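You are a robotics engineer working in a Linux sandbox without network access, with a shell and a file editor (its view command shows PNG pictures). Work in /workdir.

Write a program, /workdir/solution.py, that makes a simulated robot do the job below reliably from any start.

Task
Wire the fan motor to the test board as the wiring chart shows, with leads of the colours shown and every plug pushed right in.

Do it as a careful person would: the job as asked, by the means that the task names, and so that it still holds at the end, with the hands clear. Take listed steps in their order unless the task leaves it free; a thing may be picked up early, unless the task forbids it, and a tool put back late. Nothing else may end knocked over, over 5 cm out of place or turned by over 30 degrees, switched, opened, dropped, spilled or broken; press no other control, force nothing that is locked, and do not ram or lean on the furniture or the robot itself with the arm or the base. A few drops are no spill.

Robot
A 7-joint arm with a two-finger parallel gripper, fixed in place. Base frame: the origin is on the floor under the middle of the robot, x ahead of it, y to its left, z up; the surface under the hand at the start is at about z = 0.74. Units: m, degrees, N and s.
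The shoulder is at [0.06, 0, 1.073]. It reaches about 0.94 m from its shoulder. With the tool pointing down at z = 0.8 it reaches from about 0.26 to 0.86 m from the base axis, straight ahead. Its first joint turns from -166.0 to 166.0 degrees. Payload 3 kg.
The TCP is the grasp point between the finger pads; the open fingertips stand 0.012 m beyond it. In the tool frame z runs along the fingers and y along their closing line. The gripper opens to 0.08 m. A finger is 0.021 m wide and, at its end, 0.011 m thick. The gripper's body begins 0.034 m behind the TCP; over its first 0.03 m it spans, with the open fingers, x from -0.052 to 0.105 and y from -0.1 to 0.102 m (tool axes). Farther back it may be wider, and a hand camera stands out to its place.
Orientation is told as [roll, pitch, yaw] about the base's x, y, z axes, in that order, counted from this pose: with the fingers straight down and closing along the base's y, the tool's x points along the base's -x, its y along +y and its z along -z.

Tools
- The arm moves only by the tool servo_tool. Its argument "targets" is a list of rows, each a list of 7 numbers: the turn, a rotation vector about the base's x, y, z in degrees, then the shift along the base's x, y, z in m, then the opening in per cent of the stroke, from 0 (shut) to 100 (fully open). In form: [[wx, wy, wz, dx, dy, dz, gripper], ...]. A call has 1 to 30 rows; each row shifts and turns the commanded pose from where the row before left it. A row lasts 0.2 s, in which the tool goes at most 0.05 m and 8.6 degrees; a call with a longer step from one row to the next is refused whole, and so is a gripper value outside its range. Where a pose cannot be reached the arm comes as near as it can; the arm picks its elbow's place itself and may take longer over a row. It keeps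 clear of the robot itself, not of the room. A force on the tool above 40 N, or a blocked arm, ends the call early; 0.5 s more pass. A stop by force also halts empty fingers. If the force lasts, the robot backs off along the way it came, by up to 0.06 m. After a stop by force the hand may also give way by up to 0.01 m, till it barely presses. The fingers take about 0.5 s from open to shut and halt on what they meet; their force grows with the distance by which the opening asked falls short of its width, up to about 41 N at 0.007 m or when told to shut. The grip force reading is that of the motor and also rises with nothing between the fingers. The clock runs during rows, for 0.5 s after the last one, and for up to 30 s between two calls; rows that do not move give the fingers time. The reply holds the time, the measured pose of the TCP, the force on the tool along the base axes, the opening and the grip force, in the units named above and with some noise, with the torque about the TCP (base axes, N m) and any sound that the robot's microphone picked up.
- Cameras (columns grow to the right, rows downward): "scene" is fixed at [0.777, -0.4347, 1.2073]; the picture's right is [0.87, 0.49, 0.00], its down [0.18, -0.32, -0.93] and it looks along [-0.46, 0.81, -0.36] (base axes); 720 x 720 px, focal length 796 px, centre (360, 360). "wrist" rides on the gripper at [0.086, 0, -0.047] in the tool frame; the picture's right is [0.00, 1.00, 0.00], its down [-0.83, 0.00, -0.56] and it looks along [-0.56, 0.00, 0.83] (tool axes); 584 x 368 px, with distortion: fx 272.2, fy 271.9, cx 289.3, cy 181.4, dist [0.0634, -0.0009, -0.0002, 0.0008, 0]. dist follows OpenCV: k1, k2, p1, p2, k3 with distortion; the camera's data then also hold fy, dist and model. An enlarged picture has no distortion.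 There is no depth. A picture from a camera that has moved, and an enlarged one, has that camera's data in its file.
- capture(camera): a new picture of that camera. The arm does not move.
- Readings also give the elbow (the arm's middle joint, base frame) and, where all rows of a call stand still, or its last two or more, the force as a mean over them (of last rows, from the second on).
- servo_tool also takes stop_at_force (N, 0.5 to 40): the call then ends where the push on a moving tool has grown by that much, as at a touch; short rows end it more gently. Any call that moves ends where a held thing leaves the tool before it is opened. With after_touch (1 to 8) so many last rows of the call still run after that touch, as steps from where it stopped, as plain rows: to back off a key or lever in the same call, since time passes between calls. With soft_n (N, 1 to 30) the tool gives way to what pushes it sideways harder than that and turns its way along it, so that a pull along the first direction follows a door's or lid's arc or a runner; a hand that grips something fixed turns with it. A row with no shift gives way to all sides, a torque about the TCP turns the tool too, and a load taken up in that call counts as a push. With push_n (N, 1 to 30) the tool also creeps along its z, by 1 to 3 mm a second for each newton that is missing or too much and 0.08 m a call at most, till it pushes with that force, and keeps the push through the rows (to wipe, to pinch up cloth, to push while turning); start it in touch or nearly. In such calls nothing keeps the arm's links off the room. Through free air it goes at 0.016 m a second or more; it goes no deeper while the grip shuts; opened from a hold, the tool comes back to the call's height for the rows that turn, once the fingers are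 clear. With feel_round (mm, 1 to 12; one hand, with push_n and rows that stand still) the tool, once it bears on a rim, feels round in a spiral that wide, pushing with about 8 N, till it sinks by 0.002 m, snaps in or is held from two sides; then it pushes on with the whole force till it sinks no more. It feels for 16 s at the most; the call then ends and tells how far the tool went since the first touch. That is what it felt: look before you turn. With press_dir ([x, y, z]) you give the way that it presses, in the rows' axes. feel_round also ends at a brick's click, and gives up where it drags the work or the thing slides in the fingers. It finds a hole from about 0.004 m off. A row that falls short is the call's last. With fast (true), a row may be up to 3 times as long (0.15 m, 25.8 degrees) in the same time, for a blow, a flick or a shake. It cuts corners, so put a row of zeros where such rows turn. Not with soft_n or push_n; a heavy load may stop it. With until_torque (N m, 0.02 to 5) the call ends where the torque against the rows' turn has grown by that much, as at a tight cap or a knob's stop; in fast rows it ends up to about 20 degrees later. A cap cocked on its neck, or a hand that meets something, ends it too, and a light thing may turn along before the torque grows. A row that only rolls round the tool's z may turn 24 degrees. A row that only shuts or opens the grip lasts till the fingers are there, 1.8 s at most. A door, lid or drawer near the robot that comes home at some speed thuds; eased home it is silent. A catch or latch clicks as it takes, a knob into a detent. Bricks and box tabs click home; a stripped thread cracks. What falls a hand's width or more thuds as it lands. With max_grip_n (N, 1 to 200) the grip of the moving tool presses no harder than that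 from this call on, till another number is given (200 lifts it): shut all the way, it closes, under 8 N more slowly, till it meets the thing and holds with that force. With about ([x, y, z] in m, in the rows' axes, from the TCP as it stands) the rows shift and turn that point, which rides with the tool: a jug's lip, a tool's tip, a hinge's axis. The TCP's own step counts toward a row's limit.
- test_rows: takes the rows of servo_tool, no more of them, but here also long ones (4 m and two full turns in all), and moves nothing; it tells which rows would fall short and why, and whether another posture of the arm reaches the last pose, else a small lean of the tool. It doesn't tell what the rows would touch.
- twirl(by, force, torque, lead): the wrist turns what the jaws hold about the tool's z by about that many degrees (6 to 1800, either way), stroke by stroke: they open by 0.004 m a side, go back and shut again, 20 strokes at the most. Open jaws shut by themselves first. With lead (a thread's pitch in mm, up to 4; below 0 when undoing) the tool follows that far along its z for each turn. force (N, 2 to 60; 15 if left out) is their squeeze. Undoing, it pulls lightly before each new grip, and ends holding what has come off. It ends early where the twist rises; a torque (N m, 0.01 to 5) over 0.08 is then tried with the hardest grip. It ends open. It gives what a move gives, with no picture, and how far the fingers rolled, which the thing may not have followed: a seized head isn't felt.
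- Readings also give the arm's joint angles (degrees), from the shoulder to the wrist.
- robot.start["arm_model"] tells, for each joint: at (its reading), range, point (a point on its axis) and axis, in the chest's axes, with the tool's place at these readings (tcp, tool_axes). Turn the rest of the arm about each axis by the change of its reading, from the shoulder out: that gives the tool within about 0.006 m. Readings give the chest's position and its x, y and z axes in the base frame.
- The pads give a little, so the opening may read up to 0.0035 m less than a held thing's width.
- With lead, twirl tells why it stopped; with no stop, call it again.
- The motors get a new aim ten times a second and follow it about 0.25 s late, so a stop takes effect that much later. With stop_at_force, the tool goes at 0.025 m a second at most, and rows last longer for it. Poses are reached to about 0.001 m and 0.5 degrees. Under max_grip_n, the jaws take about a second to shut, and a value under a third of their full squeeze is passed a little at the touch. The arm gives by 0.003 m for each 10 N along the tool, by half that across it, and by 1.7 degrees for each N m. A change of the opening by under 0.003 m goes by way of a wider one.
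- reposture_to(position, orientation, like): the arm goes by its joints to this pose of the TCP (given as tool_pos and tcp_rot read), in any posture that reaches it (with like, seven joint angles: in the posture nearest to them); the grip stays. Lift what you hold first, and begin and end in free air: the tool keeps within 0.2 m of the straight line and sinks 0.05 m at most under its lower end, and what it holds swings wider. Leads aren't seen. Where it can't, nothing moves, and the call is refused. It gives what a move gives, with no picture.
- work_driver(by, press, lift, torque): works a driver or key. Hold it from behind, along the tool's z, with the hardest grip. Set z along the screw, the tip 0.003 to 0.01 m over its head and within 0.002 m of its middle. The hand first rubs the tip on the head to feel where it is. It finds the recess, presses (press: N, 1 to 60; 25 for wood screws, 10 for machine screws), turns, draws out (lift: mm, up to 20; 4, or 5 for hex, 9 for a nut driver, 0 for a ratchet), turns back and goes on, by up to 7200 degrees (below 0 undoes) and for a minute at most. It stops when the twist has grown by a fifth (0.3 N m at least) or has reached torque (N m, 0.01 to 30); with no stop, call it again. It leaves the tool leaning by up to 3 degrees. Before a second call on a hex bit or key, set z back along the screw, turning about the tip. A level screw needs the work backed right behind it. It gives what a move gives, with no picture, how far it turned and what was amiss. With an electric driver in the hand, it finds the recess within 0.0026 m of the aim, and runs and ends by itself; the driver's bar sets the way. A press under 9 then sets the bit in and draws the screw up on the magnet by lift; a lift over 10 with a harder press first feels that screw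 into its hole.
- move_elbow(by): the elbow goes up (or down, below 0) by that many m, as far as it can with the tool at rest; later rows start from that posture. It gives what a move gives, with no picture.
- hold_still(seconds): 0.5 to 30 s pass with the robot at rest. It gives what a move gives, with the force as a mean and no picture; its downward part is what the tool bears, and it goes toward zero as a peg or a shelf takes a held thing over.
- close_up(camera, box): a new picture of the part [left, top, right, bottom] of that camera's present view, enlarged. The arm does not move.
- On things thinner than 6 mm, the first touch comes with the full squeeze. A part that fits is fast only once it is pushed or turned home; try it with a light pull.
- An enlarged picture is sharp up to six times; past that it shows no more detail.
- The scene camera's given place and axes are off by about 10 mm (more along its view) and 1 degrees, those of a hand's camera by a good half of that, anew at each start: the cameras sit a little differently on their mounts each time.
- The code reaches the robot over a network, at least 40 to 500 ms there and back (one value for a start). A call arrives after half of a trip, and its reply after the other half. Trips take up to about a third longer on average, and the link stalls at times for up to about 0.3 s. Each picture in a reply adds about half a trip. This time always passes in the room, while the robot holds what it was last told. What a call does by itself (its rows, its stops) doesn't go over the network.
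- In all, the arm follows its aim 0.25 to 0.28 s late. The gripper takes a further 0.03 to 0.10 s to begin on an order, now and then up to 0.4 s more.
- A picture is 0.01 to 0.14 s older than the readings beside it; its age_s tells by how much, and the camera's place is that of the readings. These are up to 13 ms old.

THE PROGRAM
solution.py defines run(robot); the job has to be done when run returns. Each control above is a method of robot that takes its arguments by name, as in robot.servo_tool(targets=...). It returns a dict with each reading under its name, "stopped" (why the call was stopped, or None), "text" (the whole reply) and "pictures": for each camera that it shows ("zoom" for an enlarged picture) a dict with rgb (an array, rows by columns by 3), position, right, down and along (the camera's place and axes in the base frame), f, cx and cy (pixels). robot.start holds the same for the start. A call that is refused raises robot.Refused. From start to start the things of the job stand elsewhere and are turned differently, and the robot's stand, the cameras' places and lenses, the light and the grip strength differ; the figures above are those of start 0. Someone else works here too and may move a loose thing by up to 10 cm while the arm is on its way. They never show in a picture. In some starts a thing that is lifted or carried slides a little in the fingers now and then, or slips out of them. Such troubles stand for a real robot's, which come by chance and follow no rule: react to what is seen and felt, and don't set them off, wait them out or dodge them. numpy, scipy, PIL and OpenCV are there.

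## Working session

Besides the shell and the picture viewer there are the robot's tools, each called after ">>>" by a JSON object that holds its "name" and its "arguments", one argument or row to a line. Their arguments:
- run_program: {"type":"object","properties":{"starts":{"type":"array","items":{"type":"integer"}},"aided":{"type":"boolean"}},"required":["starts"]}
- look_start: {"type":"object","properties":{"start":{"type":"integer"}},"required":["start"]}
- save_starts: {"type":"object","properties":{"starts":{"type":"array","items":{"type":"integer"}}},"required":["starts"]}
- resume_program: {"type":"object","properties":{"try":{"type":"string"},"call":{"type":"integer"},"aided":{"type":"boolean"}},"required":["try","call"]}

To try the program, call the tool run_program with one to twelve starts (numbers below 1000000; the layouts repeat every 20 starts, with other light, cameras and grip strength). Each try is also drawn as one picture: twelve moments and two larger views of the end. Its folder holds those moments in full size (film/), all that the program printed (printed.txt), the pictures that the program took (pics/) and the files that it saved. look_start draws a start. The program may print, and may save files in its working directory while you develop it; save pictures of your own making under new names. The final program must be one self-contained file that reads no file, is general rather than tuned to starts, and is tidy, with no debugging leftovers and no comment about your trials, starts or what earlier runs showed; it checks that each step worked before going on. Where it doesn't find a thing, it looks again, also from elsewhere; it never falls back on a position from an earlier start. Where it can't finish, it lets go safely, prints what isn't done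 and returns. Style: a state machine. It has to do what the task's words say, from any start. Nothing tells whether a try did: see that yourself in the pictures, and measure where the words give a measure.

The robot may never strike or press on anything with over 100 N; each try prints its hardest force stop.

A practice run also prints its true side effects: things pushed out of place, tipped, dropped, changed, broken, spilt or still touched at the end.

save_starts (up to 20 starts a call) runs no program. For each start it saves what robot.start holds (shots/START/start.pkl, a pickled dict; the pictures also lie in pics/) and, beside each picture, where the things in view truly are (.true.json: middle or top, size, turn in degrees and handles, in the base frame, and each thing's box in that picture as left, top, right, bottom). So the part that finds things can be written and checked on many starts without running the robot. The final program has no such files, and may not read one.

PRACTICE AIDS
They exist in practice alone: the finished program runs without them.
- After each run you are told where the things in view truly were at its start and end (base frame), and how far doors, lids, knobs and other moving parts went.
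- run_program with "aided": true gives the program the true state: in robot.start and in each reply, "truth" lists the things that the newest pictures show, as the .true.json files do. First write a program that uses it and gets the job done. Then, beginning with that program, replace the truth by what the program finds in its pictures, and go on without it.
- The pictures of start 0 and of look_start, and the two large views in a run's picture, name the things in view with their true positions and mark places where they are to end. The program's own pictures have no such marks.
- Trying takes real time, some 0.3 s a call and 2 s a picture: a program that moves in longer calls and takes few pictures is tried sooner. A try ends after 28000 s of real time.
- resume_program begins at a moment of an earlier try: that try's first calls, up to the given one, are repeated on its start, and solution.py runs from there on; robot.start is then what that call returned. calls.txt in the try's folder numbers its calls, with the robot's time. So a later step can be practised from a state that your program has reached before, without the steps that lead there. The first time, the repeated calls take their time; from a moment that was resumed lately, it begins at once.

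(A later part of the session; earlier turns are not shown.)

>>> {"name": "run_program", "arguments": {
  "starts": [5013,5014,5015,5016,5017,5018,5019,5020,6026,6039,6054,6061]
}}

```text
start 5013: the program ran to its end; ended at 2257 s after 1300 calls; force stops 0; side effects: none; picture: runs/041_start5013/film.png
truly, at the start (base frame, m): red test lead middle [0.184, 0.447, 0.742]; red plug middle [0.275, 0.542, 0.746], turned -52.0 degrees; red plug middle [0.3, 0.511, 0.746], turned -52.0 degrees; yellow test lead middle [0.303, 0.292, 0.744]; yellow plug middle [0.304, 0.42, 0.746], turned -17.0 degrees; yellow plug middle [0.346, 0.422, 0.746], turned -9.0 degrees; red test lead middle [0.324, 0.288, 0.743]; red plug middle [0.402, 0.387, 0.746], turned -51.0 degrees; red plug middle [0.434, 0.37, 0.746], turned -44.0 degrees; black test lead middle [0.361, 0.214, 0.742]; black plug middle [0.432, 0.326, 0.746], turned -41.0 degrees; black plug middle [0.463, 0.3, 0.746], turned -41.0 degrees; red test lead middle [0.324, 0.15, 0.743]; red plug middle [0.392, 0.264, 0.746], turned -38.0 degrees; red plug middle [0.423, 0.239, 0.746], turned -39.0 degrees; yellow test lead middle [0.446, 0.175, 0.742]
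truly, at the end (base frame, m): red test lead middle [0.274, 0.421, 0.757]; red plug middle [0.341, 0.529, 0.785], turned -45.0 degrees; red plug middle [0.367, 0.503, 0.785], turned -45.0 degrees; yellow test lead middle [0.552, 0.215, 0.782]; yellow plug middle [0.524, 0.346, 0.785], turned -29.0 degrees; yellow plug middle [0.685, 0.185, 0.785], turned 135.0 degrees; red test lead middle [0.375, 0.33, 0.768]; red plug middle [0.394, 0.477, 0.785], turned -45.0 degrees; red plug middle [0.472, 0.398, 0.785], turned -45.0 degrees; black test lead middle [0.471, 0.231, 0.762]; black plug middle [0.606, 0.264, 0.785], turned 135.0 degrees; black plug middle [0.498, 0.372, 0.785], turned -45.0 degrees; red test lead middle [0.466, 0.256, 0.768]; red plug middle [0.632, 0.238, 0.785], turned -45.0 degrees; red plug middle [0.446, 0.424, 0.785], turned 135.0 degrees; yellow test lead middle [0.516, 0.186, 0.763]
Setback: the fingers did not get down round the lead.
Setback: the lead caught on something.
Setback: the fingers did not close on what they should.
Setback: the fingers did not close on what they should.
Setback: the fingers did not close on what they should.

start 5014: the program ran to its end; ended at 1655 s after 833 calls; force stops 0; side effects: none; picture: runs/041_start5014/film.png
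truly, at the start (base frame, m): red test lead middle [0.195, 0.53, 0.742]; red plug middle [0.233, 0.657, 0.746], turned -25.0 degrees; red plug middle [0.269, 0.64, 0.746], turned -25.0 degrees; yellow test lead middle [0.26, 0.424, 0.744]; yellow plug middle [0.281, 0.556, 0.746], turned -21.0 degrees; yellow plug middle [0.333, 0.538, 0.746], turned -24.0 degrees; red test lead middle [0.306, 0.454, 0.743]; red plug middle [0.402, 0.545, 0.746], turned -58.0 degrees; red plug middle [0.425, 0.511, 0.746], turned -54.0 degrees; black test lead middle [0.361, 0.312, 0.742]; black plug middle [0.405, 0.429, 0.746], turned -36.0 degrees; black plug middle [0.447, 0.423, 0.746], turned -30.0 degrees; red test lead middle [0.379, 0.281, 0.743]; red plug middle [0.465, 0.381, 0.746], turned -43.0 degrees; red plug middle [0.489, 0.354, 0.746], turned -49.0 degrees; yellow test lead middle [0.434, 0.201, 0.742]
truly, at the end (base frame, m): red test lead middle [0.288, 0.555, 0.763]; red plug middle [0.42, 0.592, 0.785], turned 136.0 degrees; red plug middle [0.315, 0.697, 0.785], turned -45.0 degrees; yellow test lead middle [0.525, 0.334, 0.757]; yellow plug middle [0.524, 0.487, 0.785], turned -46.0 degrees; yellow plug middle [0.685, 0.327, 0.785], turned 135.0 degrees; red test lead middle [0.345, 0.496, 0.759]; red plug middle [0.472, 0.54, 0.785], turned -45.0 degrees; red plug middle [0.393, 0.618, 0.785], turned -45.0 degrees; black test lead middle [0.469, 0.377, 0.757]; black plug middle [0.606, 0.405, 0.785], turned 136.0 degrees; black plug middle [0.498, 0.514, 0.785], turned -45.0 degrees; red test lead middle [0.267, 0.568, 0.756]; red plug middle [0.341, 0.671, 0.785], turned -45.0 degrees; red plug middle [0.367, 0.644, 0.785], turned -45.0 degrees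; yellow test lead middle [0.515, 0.339, 0.765]

start 5015: the program ran to its end; ended at 1518 s after 867 calls; force stops 0; side effects: none; picture: runs/041_start5015/film.png
truly, at the start (base frame, m): red test lead middle [0.347, 0.133, 0.742]; red plug middle [0.47, 0.182, 0.746], turned -77.0 degrees; red plug middle [0.479, 0.143, 0.746], turned -77.0 degrees; yellow test lead middle [0.324, 0.058, 0.742]; yellow plug middle [0.455, 0.076, 0.746], turned -91.0 degrees; yellow plug middle [0.455, 0.036, 0.746], turned -91.0 degrees; red test lead middle [0.395, 0.006, 0.742]; red plug middle [0.527, 0.017, 0.746], turned -94.0 degrees; red plug middle [0.524, -0.023, 0.746], turned -94.0 degrees; black test lead middle [0.335, -0.083, 0.742]; black plug middle [0.468, -0.075, 0.746], turned -95.0 degrees; black plug middle [0.464, -0.115, 0.746], turned -95.0 degrees; red test lead middle [0.313, -0.15, 0.742]; red plug middle [0.445, -0.163, 0.746], turned -104.0 degrees; red plug middle [0.435, -0.202, 0.746], turned -104.0 degrees; yellow test lead middle [0.396, -0.251, 0.742]
truly, at the end (base frame, m): red test lead middle [0.445, 0.109, 0.761]; red plug middle [0.565, 0.022, 0.785], turned 89.0 degrees; red plug middle [0.565, 0.17, 0.785], turned 89.0 degrees; yellow test lead middle [0.455, -0.246, 0.773]; yellow plug middle [0.565, -0.353, 0.785], turned 90.0 degrees; yellow plug middle [0.565, -0.126, 0.785], turned -90.0 degrees; red test lead middle [0.457, -0.15, 0.774]; red plug middle [0.565, -0.015, 0.785], turned -90.0 degrees; red plug middle [0.565, -0.279, 0.785], turned -90.0 degrees; black test lead middle [0.447, -0.157, 0.764]; black plug middle [0.565, -0.242, 0.785], turned -91.0 degrees; black plug middle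 [0.565, -0.089, 0.785], turned 89.0 degrees; red test lead middle [0.443, 0.095, 0.756]; red plug middle [0.565, 0.133, 0.785], turned -91.0 degrees; red plug middle [0.565, 0.096, 0.785], turned -91.0 degrees; yellow test lead middle [0.458, -0.215, 0.765]

start 5016: the program ran to its end; ended at 1546 s after 874 calls; force stops 0; side effects: none; picture: runs/041_start5016/film.png
truly, at the start (base frame, m): red test lead middle [0.204, 0.576, 0.742]; red plug middle [0.266, 0.694, 0.746], turned -37.0 degrees; red plug middle [0.298, 0.67, 0.746], turned -37.0 degrees; yellow test lead middle [0.27, 0.487, 0.742]; yellow plug middle [0.319, 0.61, 0.746], turned -27.0 degrees; yellow plug middle [0.354, 0.59, 0.746], turned -30.0 degrees; red test lead middle [0.362, 0.474, 0.742]; red plug middle [0.438, 0.583, 0.746], turned -41.0 degrees; red plug middle [0.467, 0.553, 0.746], turned -51.0 degrees; black test lead middle [0.417, 0.433, 0.742]; black plug middle [0.496, 0.54, 0.746], turned -45.0 degrees; black plug middle [0.524, 0.511, 0.746], turned -45.0 degrees; red test lead middle [0.447, 0.328, 0.742]; red plug middle [0.518, 0.439, 0.746], turned -40.0 degrees; red plug middle [0.549, 0.413, 0.746], turned -40.0 degrees; yellow test lead middle [0.432, 0.234, 0.741]
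truly, at the end (base frame, m): red test lead middle [0.319, 0.592, 0.765]; red plug middle [0.455, 0.627, 0.785], turned 135.0 degrees; red plug middle [0.351, 0.732, 0.785], turned -45.0 degrees; yellow test lead middle [0.565, 0.363, 0.758]; yellow plug middle [0.72, 0.362, 0.785], turned 136.0 degrees; yellow plug middle [0.56, 0.523, 0.785], turned -45.0 degrees; red test lead middle [0.375, 0.534, 0.756]; red plug middle [0.429, 0.654, 0.785], turned -45.0 degrees; red plug middle [0.507, 0.575, 0.785], turned -45.0 degrees; black test lead middle [0.507, 0.405, 0.757]; black plug middle [0.534, 0.549, 0.785], turned -45.0 degrees; black plug middle [0.642, 0.441, 0.785], turned -45.0 degrees; red test lead middle [0.499, 0.431, 0.762]; red plug middle [0.481, 0.601, 0.785], turned -45.0 degrees; red plug middle [0.668, 0.415, 0.785], turned -45.0 degrees; yellow test lead middle [0.55, 0.363, 0.757]
Setback: the plug slipped from the fingers.
Setback: the fingers did not close on what they should.

start 5017: the program ran to its end; ended at 1611 s after 927 calls; force stops 0; side effects: none; picture: runs/041_start5017/film.png
truly, at the start (base frame, m): red test lead middle [0.339, 0.141, 0.743]; red plug middle [0.47, 0.163, 0.746], turned -89.0 degrees; red plug middle [0.47, 0.123, 0.746], turned -89.0 degrees; yellow test lead middle [0.417, 0.112, 0.752]; yellow plug middle [0.541, 0.135, 0.746], turned -79.0 degrees; yellow plug middle [0.548, 0.096, 0.746], turned -79.0 degrees; red test lead middle [0.418, 0.046, 0.742]; red plug middle [0.55, 0.058, 0.746], turned -93.0 degrees; red plug middle [0.547, 0.018, 0.746], turned -93.0 degrees; black test lead middle [0.429, -0.016, 0.742]; black plug middle [0.562, -0.014, 0.746], turned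 -98.0 degrees; black plug middle [0.556, -0.054, 0.746], turned -98.0 degrees; red test lead middle [0.441, -0.107, 0.742]; red plug middle [0.573, -0.102, 0.746], turned -97.0 degrees; red plug middle [0.569, -0.142, 0.746], turned -97.0 degrees; yellow test lead middle [0.387, -0.189, 0.742]
truly, at the end (base frame, m): red test lead middle [0.496, 0.172, 0.758]; red plug middle [0.615, 0.146, 0.785], turned -90.0 degrees; red plug middle [0.615, 0.183, 0.785], turned -25.0 degrees; yellow test lead middle [0.502, -0.176, 0.769]; yellow plug middle [0.615, -0.076, 0.785], turned -90.0 degrees; yellow plug middle [0.615, -0.303, 0.785], turned -90.0 degrees; red test lead middle [0.522, -0.095, 0.762]; red plug middle [0.615, -0.229, 0.785], turned -90.0 degrees; red plug middle [0.615, 0.035, 0.785], turned -90.0 degrees; black test lead middle [0.498, -0.134, 0.755]; black plug middle [0.615, -0.039, 0.785], turned -90.0 degrees; black plug middle [0.616, -0.192, 0.785], turned -90.0 degrees; red test lead middle [0.497, 0.149, 0.763]; red plug middle [0.615, 0.072, 0.785], turned -90.0 degrees; red plug middle [0.615, 0.22, 0.785], turned 90.0 degrees; yellow test lead middle [0.502, -0.178, 0.757]
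Setback: the fingers did not get down round the lead.
Setback: the fingers did not get down round the lead.

start 5018: the program ran to its end; ended at 1409 s after 816 calls; force stops 0; side effects: none; picture: runs/041_start5018/film.png
truly, at the start (base frame, m): red test lead middle [0.194, 0.451, 0.742]; red plug middle [0.287, 0.545, 0.746], turned -53.0 degrees; red plug middle [0.311, 0.513, 0.746], turned -53.0 degrees; yellow test lead middle [0.278, 0.421, 0.742]; yellow plug middle [0.379, 0.507, 0.746], turned -58.0 degrees; yellow plug middle [0.4, 0.474, 0.746], turned -58.0 degrees; red test lead middle [0.316, 0.321, 0.744]; red plug middle [0.4, 0.424, 0.746], turned -51.0 degrees; red plug middle [0.427, 0.394, 0.746], turned -46.0 degrees; black test lead middle [0.372, 0.326, 0.743]; black plug middle [0.494, 0.385, 0.746], turned -73.0 degrees; black plug middle [0.5, 0.345, 0.746], turned -70.0 degrees; red test lead middle [0.466, 0.181, 0.742]; red plug middle [0.527, 0.299, 0.746], turned -36.0 degrees; red plug middle [0.56, 0.275, 0.746], turned -36.0 degrees; yellow test lead middle [0.52, 0.118, 0.743]
truly, at the end (base frame, m): red test lead middle [0.311, 0.462, 0.764]; red plug middle [0.403, 0.538, 0.785], turned 135.0 degrees; red plug middle [0.377, 0.564, 0.785], turned -44.0 degrees; yellow test lead middle [0.575, 0.199, 0.766]; yellow plug middle [0.586, 0.355, 0.785], turned -44.0 degrees; yellow plug middle [0.694, 0.247, 0.785], turned -45.0 degrees; red test lead middle [0.382, 0.389, 0.759]; red plug middle [0.429, 0.512, 0.785], turned 136.0 degrees; red plug middle [0.507, 0.434, 0.785], turned 136.0 degrees; black test lead middle [0.504, 0.265, 0.756]; black plug middle [0.534, 0.407, 0.785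], turned -44.0 degrees; black plug middle [0.642, 0.299, 0.785], turned -44.0 degrees; red test lead middle [0.495, 0.292, 0.767]; red plug middle [0.481, 0.46, 0.785], turned -44.0 degrees; red plug middle [0.668, 0.273, 0.785], turned -45.0 degrees; yellow test lead middle [0.577, 0.222, 0.77]

start 5019: the program ran to its end; ended at 1812 s after 939 calls; force stops 0; side effects: none; picture: runs/041_start5019/film.png
truly, at the start (base frame, m): red test lead middle [0.113, 0.48, 0.742]; red plug middle [0.203, 0.577, 0.746], turned -51.0 degrees; red plug middle [0.228, 0.546, 0.746], turned -52.0 degrees; yellow test lead middle [0.153, 0.41, 0.742]; yellow plug middle [0.243, 0.508, 0.746], turned -51.0 degrees; yellow plug middle [0.268, 0.477, 0.746], turned -51.0 degrees; red test lead middle [0.242, 0.372, 0.742]; red plug middle [0.33, 0.472, 0.746], turned -50.0 degrees; red plug middle [0.356, 0.441, 0.746], turned -50.0 degrees; black test lead middle [0.257, 0.285, 0.742]; black plug middle [0.348, 0.382, 0.746], turned -52.0 degrees; black plug middle [0.372, 0.35, 0.746], turned -52.0 degrees; red test lead middle [0.329, 0.21, 0.742]; red plug middle [0.407, 0.322, 0.746], turned -42.0 degrees; red plug middle [0.43, 0.291, 0.746], turned -47.0 degrees; yellow test lead middle [0.337, 0.168, 0.743]
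truly, at the end (base frame, m): red test lead middle [0.194, 0.499, 0.757]; red plug middle [0.27, 0.6, 0.785], turned -46.0 degrees; red plug middle [0.297, 0.574, 0.785], turned -45.0 degrees; yellow test lead middle [0.45, 0.258, 0.761]; yellow plug middle [0.454, 0.417, 0.785], turned -45.0 degrees; yellow plug middle [0.614, 0.256, 0.785], turned -45.0 degrees; red test lead middle [0.274, 0.422, 0.755]; red plug middle [0.323, 0.548, 0.785], turned -45.0 degrees; red plug middle [0.401, 0.469, 0.785], turned -45.0 degrees; black test lead middle [0.395, 0.309, 0.758]; black plug middle [0.536, 0.335, 0.785], turned -45.0 degrees; black plug middle [0.427, 0.443, 0.785], turned 135.0 degrees; red test lead middle [0.208, 0.494, 0.766]; red plug middle [0.349, 0.522, 0.785], turned -45.0 degrees; red plug middle [0.244, 0.626, 0.785], turned 135.0 degrees; yellow test lead middle [0.449, 0.248, 0.758]
Setback: the fingers did not close on what they should.
Setback: the fingers did not close on what they should.

start 5020: the program ran to its end; ended at 1779 s after 895 calls; force stops 0; side effects: none; picture: runs/041_start5020/film.png
truly, at the start (base frame, m): red test lead middle [0.235, 0.388, 0.743]; red plug middle [0.251, 0.514, 0.746], turned -23.0 degrees; red plug middle [0.294, 0.512, 0.746], turned -20.0 degrees; yellow test lead middle [0.254, 0.372, 0.743]; yellow plug middle [0.333, 0.48, 0.746], turned -45.0 degrees; yellow plug middle [0.359, 0.451, 0.746], turned -44.0 degrees; red test lead middle [0.329, 0.288, 0.742]; red plug middle [0.381, 0.41, 0.746], turned -32.0 degrees; red plug middle [0.415, 0.389, 0.746], turned -32.0 degrees; black test lead middle [0.336, 0.199, 0.742]; black plug middle [0.399, 0.316,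 0.746], turned -37.0 degrees; black plug middle [0.431, 0.292, 0.746], turned -37.0 degrees; red test lead middle [0.447, 0.137, 0.744]; red plug middle [0.489, 0.261, 0.746], turned -32.0 degrees; red plug middle [0.527, 0.246, 0.746], turned -32.0 degrees; yellow test lead middle [0.431, 0.093, 0.743]
truly, at the end (base frame, m): red test lead middle [0.261, 0.438, 0.754]; red plug middle [0.341, 0.529, 0.785], turned -45.0 degrees; red plug middle [0.367, 0.503, 0.785], turned -45.0 degrees; yellow test lead middle [0.53, 0.187, 0.76]; yellow plug middle [0.685, 0.185, 0.785], turned 135.0 degrees; yellow plug middle [0.524, 0.346, 0.785], turned -45.0 degrees; red test lead middle [0.34, 0.357, 0.756]; red plug middle [0.393, 0.477, 0.785], turned -45.0 degrees; red plug middle [0.472, 0.398, 0.785], turned -45.0 degrees; black test lead middle [0.464, 0.233, 0.758]; black plug middle [0.498, 0.372, 0.785], turned -45.0 degrees; black plug middle [0.606, 0.264, 0.785], turned -45.0 degrees; red test lead middle [0.328, 0.414, 0.773]; red plug middle [0.42, 0.451, 0.785], turned -46.0 degrees; red plug middle [0.315, 0.555, 0.785], turned -45.0 degrees; yellow test lead middle [0.527, 0.178, 0.758]

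start 6026: the program ran to its end; ended at 1752 s after 963 calls; force stops 0; side effects: none; picture: runs/041_start6026/film.png
truly, at the start (base frame, m): red plug middle [0.299, 0.468, 0.746], turned -36.0 degrees; red plug middle [0.331, 0.444, 0.746], turned -36.0 degrees; yellow test lead middle [0.312, 0.336, 0.742]; yellow plug middle [0.391, 0.442, 0.746], turned -45.0 degrees; yellow plug middle [0.419, 0.414, 0.746], turned -45.0 degrees; red test lead middle [0.407, 0.262, 0.742]; red plug middle [0.446, 0.389, 0.746], turned -25.0 degrees; red plug middle [0.482, 0.372, 0.746], turned -29.0 degrees; black test lead middle [0.453, 0.199, 0.744]; black plug middle [0.513, 0.31, 0.746], turned 160.0 degrees; black plug middle [0.545, 0.295, 0.746], turned 137.0 degrees; red test lead middle [0.449, 0.163, 0.742]; red plug middle [0.543, 0.257, 0.746], turned -54.0 degrees; red plug middle [0.566, 0.225, 0.746], turned -54.0 degrees; yellow test lead middle [0.522, 0.061, 0.742]; yellow plug middle [0.584, 0.179, 0.746], turned -36.0 degrees
truly, at the end (base frame, m): red test lead middle [0.356, 0.415, 0.756]; red plug middle [0.412, 0.529, 0.785], turned -45.0 degrees; red plug middle [0.438, 0.503, 0.785], turned -45.0 degrees; yellow test lead middle [0.593, 0.182, 0.77]; yellow plug middle [0.595, 0.346, 0.785], turned -45.0 degrees; yellow plug middle [0.756, 0.185, 0.785], turned -45.0 degrees; red test lead middle [0.532, 0.256, 0.764]; red plug middle [0.517, 0.424, 0.785], turned -45.0 degrees; red plug middle [0.703, 0.238, 0.785], turned -45.0 degrees; black test lead middle [0.529, 0.251, 0.761]; black plug middle [0.677, 0.264, 0.785], turned -45.0 degrees; black plug middle [0.569, 0.372, 0.785], turned 135.0 degrees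; red test lead middle [0.426, 0.346, 0.762]; red plug middle [0.543, 0.398, 0.785], turned 135.0 degrees; red plug middle [0.464, 0.477, 0.785], turned -45.0 degrees; yellow test lead middle [0.606, 0.18, 0.761]
Setback: the fingers did not close on what they should.

start 6039: the program ran to its end; ended at 2105 s after 1148 calls; force stops 1, the hardest at 40 N; side effects: none; picture: runs/041_start6039/film.png
truly, at the start (base frame, m): red test lead middle [0.113, 0.48, 0.742]; red plug middle [0.204, 0.577, 0.746], turned -51.0 degrees; red plug middle [0.228, 0.546, 0.746], turned -52.0 degrees; yellow test lead middle [0.153, 0.41, 0.742]; yellow plug middle [0.243, 0.508, 0.746], turned -51.0 degrees; yellow plug middle [0.268, 0.477, 0.746], turned -51.0 degrees; red test lead middle [0.243, 0.372, 0.742]; red plug middle [0.33, 0.472, 0.746], turned -50.0 degrees; red plug middle [0.356, 0.441, 0.746], turned -50.0 degrees; black test lead middle [0.257, 0.285, 0.742]; black plug middle [0.348, 0.382, 0.746], turned -52.0 degrees; black plug middle [0.373, 0.35, 0.746], turned -52.0 degrees; red test lead middle [0.329, 0.21, 0.742]; red plug middle [0.407, 0.322, 0.746], turned -42.0 degrees; red plug middle [0.43, 0.291, 0.746], turned -47.0 degrees; yellow test lead middle [0.337, 0.168, 0.743]
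truly, at the end (base frame, m): red test lead middle [0.206, 0.489, 0.757]; red plug middle [0.271, 0.6, 0.785], turned -45.0 degrees; red plug middle [0.297, 0.574, 0.785], turned -45.0 degrees; yellow test lead middle [0.453, 0.255, 0.764]; yellow plug middle [0.454, 0.417, 0.785], turned -80.0 degrees; yellow plug middle [0.614, 0.256, 0.785], turned -45.0 degrees; red test lead middle [0.277, 0.419, 0.755]; red plug middle [0.323, 0.548, 0.785], turned -45.0 degrees; red plug middle [0.401, 0.469, 0.785], turned -45.0 degrees; black test lead middle [0.395, 0.307, 0.758]; black plug middle [0.536, 0.335, 0.785], turned -45.0 degrees; black plug middle [0.428, 0.443, 0.785], turned 135.0 degrees; red test lead middle [0.209, 0.492, 0.765]; red plug middle [0.349, 0.521, 0.785], turned -45.0 degrees; red plug middle [0.244, 0.626, 0.785], turned 135.0 degrees; yellow test lead middle [0.451, 0.247, 0.758]
Setback: the fingers did not close on what they should.
Setback: the fingers did not close on what they should.
Setback: the fingers did not close on what they should.

start 6054: the program ran to its end; ended at 1550 s after 856 calls; force stops 0; side effects: none; picture: runs/041_start6054/film.png
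truly, at the start (base frame, m): red test lead middle [0.195, 0.53, 0.742]; red plug middle [0.233, 0.657, 0.746], turned -25.0 degrees; red plug middle [0.269, 0.64, 0.746], turned -25.0 degrees; yellow test lead middle [0.26, 0.424, 0.744]; yellow plug middle [0.281, 0.556, 0.746], turned -21.0 degrees; yellow plug middle [0.333, 0.538, 0.746], turned -24.0 degrees; red test lead middle [0.306, 0.454, 0.743]; red plug middle [0.402, 0.545, 0.746], turned -58.0 degrees; red plug middle [0.425, 0.511, 0.746], turned -54.0 degrees; black test lead middle [0.361, 0.312, 0.742]; black plug middle [0.405, 0.429, 0.746], turned -36.0 degrees; black plug middle [0.447, 0.423, 0.746], turned -30.0 degrees; red test lead middle [0.379, 0.281, 0.743]; red plug middle [0.465, 0.381, 0.746], turned -43.0 degrees; red plug middle [0.489, 0.354, 0.746], turned -49.0 degrees; yellow test lead middle [0.434, 0.201, 0.742]
truly, at the end (base frame, m): red test lead middle [0.287, 0.555, 0.764]; red plug middle [0.42, 0.592, 0.785], turned 135.0 degrees; red plug middle [0.315, 0.697, 0.785], turned -45.0 degrees; yellow test lead middle [0.523, 0.337, 0.756]; yellow plug middle [0.524, 0.487, 0.785], turned -45.0 degrees; yellow plug middle [0.685, 0.327, 0.785], turned 135.0 degrees; red test lead middle [0.342, 0.5, 0.76]; red plug middle [0.472, 0.54, 0.785], turned -45.0 degrees; red plug middle [0.393, 0.618, 0.785], turned -45.0 degrees; black test lead middle [0.468, 0.372, 0.756]; black plug middle [0.498, 0.514, 0.785], turned -45.0 degrees; black plug middle [0.606, 0.405, 0.785], turned -45.0 degrees; red test lead middle [0.269, 0.566, 0.756]; red plug middle [0.341, 0.671, 0.785], turned -45.0 degrees; red plug middle [0.367, 0.644, 0.785], turned -45.0 degrees; yellow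 test lead middle [0.515, 0.353, 0.763]

start 6061: the program ran to its end; ended at 1625 s after 806 calls; force stops 0; side effects: none; picture: runs/041_start6061/film.png
truly, at the start (base frame, m): red test lead middle [0.152, 0.527, 0.742]; red plug middle [0.271, 0.586, 0.746], turned -73.0 degrees; red plug middle [0.282, 0.547, 0.746], turned -73.0 degrees; yellow test lead middle [0.274, 0.484, 0.742]; yellow plug middle [0.343, 0.597, 0.746], turned -40.0 degrees; yellow plug middle [0.374, 0.571, 0.746], turned -40.0 degrees; red test lead middle [0.342, 0.392, 0.742]; red plug middle [0.421, 0.502, 0.746], turned -44.0 degrees; red plug middle [0.446, 0.469, 0.746], turned -52.0 degrees; black test lead middle [0.376, 0.337, 0.742]; black plug middle [0.468, 0.434, 0.746], turned -54.0 degrees; black plug middle [0.491, 0.401, 0.746], turned -57.0 degrees; red test lead middle [0.434, 0.27, 0.742]; red plug middle [0.521, 0.37, 0.746], turned -50.0 degrees; red plug middle [0.547, 0.34, 0.746], turned -50.0 degrees; yellow test lead middle [0.453, 0.201, 0.742]
truly, at the end (base frame, m): red test lead middle [0.32, 0.521, 0.757]; red plug middle [0.376, 0.635, 0.785], turned -46.0 degrees; red plug middle [0.403, 0.609, 0.785], turned -45.0 degrees; yellow test lead middle [0.559, 0.297, 0.762]; yellow plug middle [0.72, 0.292, 0.785], turned -45.0 degrees; yellow plug middle [0.56, 0.452, 0.785], turned 134.0 degrees; red test lead middle [0.315, 0.526, 0.764]; red plug middle [0.455, 0.557, 0.785], turned -45.0 degrees; red plug middle [0.35, 0.661, 0.785], turned 135.0 degrees; black test lead middle [0.515, 0.327, 0.758]; black plug middle [0.533, 0.478, 0.785], turned -46.0 degrees; black plug middle [0.642, 0.37, 0.785], turned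 -45.0 degrees; red test lead middle [0.377, 0.465, 0.765]; red plug middle [0.507, 0.504, 0.785], turned -45.0 degrees; red plug middle [0.429, 0.583, 0.785], turned 135.0 degrees; yellow test lead middle [0.549, 0.302, 0.757]
```

```bash
cd /workdir/dev; R=/workdir/runs; python3 endstrip.py /workdir/v/c.png $R/041_start5013 $R/041_start5014 $R/041_start5015 $R/041_start5016 $R/041_start5017 $R/041_start5018; python3 endstrip.py /workdir/v/d.png $R/041_start5019 $R/041_start5020 $R/041_start6026 $R/041_start6039 $R/041_start6054 $R/041_start6061; python3 endcmp.py $R/041_*; cd ..; grep -H . runs/041*/printed.txt; md5sum solution.py runs/041_start6061/solution.py runs/040_start5001/solution.py
```

```text
start5013   1.1   0.2   0.1   0.2   1.8   0.2   0.0   0.3   0.1   0.5   0.4   0.2   0.7   0.2
start5014   0.1  -0.2  -0.4  -0.1  -0.2  -0.6  -0.5  -0.5  -0.2  -0.4  -0.6  -0.5  -0.5  -0.2
start5015   0.1   0.0   0.1   0.1  -0.2  -0.1   0.2   0.0   0.2  -0.1   0.6   0.2   0.3   0.2
start5016   0.1  -0.1  -0.1   0.2  -0.2  -0.1   0.3  -0.1   0.2  -0.1  -0.2   0.2  -0.4  -0.3
start5017  -0.2  -0.1   0.2   0.2   0.0   0.1  -0.1   0.0   0.0  -0.1   0.5   0.1   0.0  -0.5
start5018   0.2   0.1  -0.2   0.2   0.0   0.1   0.4   0.3   0.2   0.3   0.1  -0.2   0.4   0.0
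start5019   0.0   0.1  -0.1   0.2   0.1   0.0   0.1   0.3   0.1   0.2   0.2   0.2   0.2   0.1
start5020  -0.2   0.1  -0.5  -0.1   0.0   0.2   0.2   0.4  -0.2   0.4   0.1   0.0   0.1   0.2
start6026   0.4   0.4   0.2   0.4   0.2   0.2   0.5   0.3   1.5   0.4   0.3   0.2   0.1   0.3
start6039   0.4   0.6   0.1   0.2   0.3   0.2   0.2   0.2   0.0  -0.1   0.1   0.1  -0.1  -0.3
start6054  -0.6  -0.1  -0.3  -0.3  -0.2  -0.3   0.4   0.1  -0.1  -0.3   0.2   0.2   0.2  -0.3
start6061  -0.1   0.1  -0.2   0.2   0.3   0.2  -0.1  -0.1  -0.2   0.2  -0.1   0.0   0.2  -0.1
runs/041_start5013/printed.txt:Setback: the fingers did not get down round the lead.
runs/041_start5013/printed.txt:Setback: the lead caught on something.
runs/041_start5013/printed.txt:Setback: the fingers did not close on what they should.
runs/041_start5013/printed.txt:Setback: the fingers did not close on what they should.
runs/041_start5013/printed.txt:Setback: the fingers did not close on what they should.
runs/041_start5016/printed.txt:Setback: the plug slipped from the fingers.
runs/041_start5016/printed.txt:Setback: the fingers did not close on what they should.
runs/041_start5017/printed.txt:Setback: the fingers did not get down round the lead.
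runs/041_start5017/printed.txt:Setback: the fingers did not get down round the lead.
runs/041_start5019/printed.txt:Setback: the fingers did not close on what they should.
runs/041_start5019/printed.txt:Setback: the fingers did not close on what they should.
runs/041_start6026/printed.txt:Setback: the fingers did not close on what they should.
runs/041_start6039/printed.txt:Setback: the fingers did not close on what they should.
runs/041_start6039/printed.txt:Setback: the fingers did not close on what they should.
runs/041_start6039/printed.txt:Setback: the fingers did not close on what they should.
9a8b53500949738959fbed3b819453e8  solution.py
9a8b53500949738959fbed3b819453e8  runs/041_start6061/solution.py
9a8b53500949738959fbed3b819453e8  runs/040_start5001/solution.py
```

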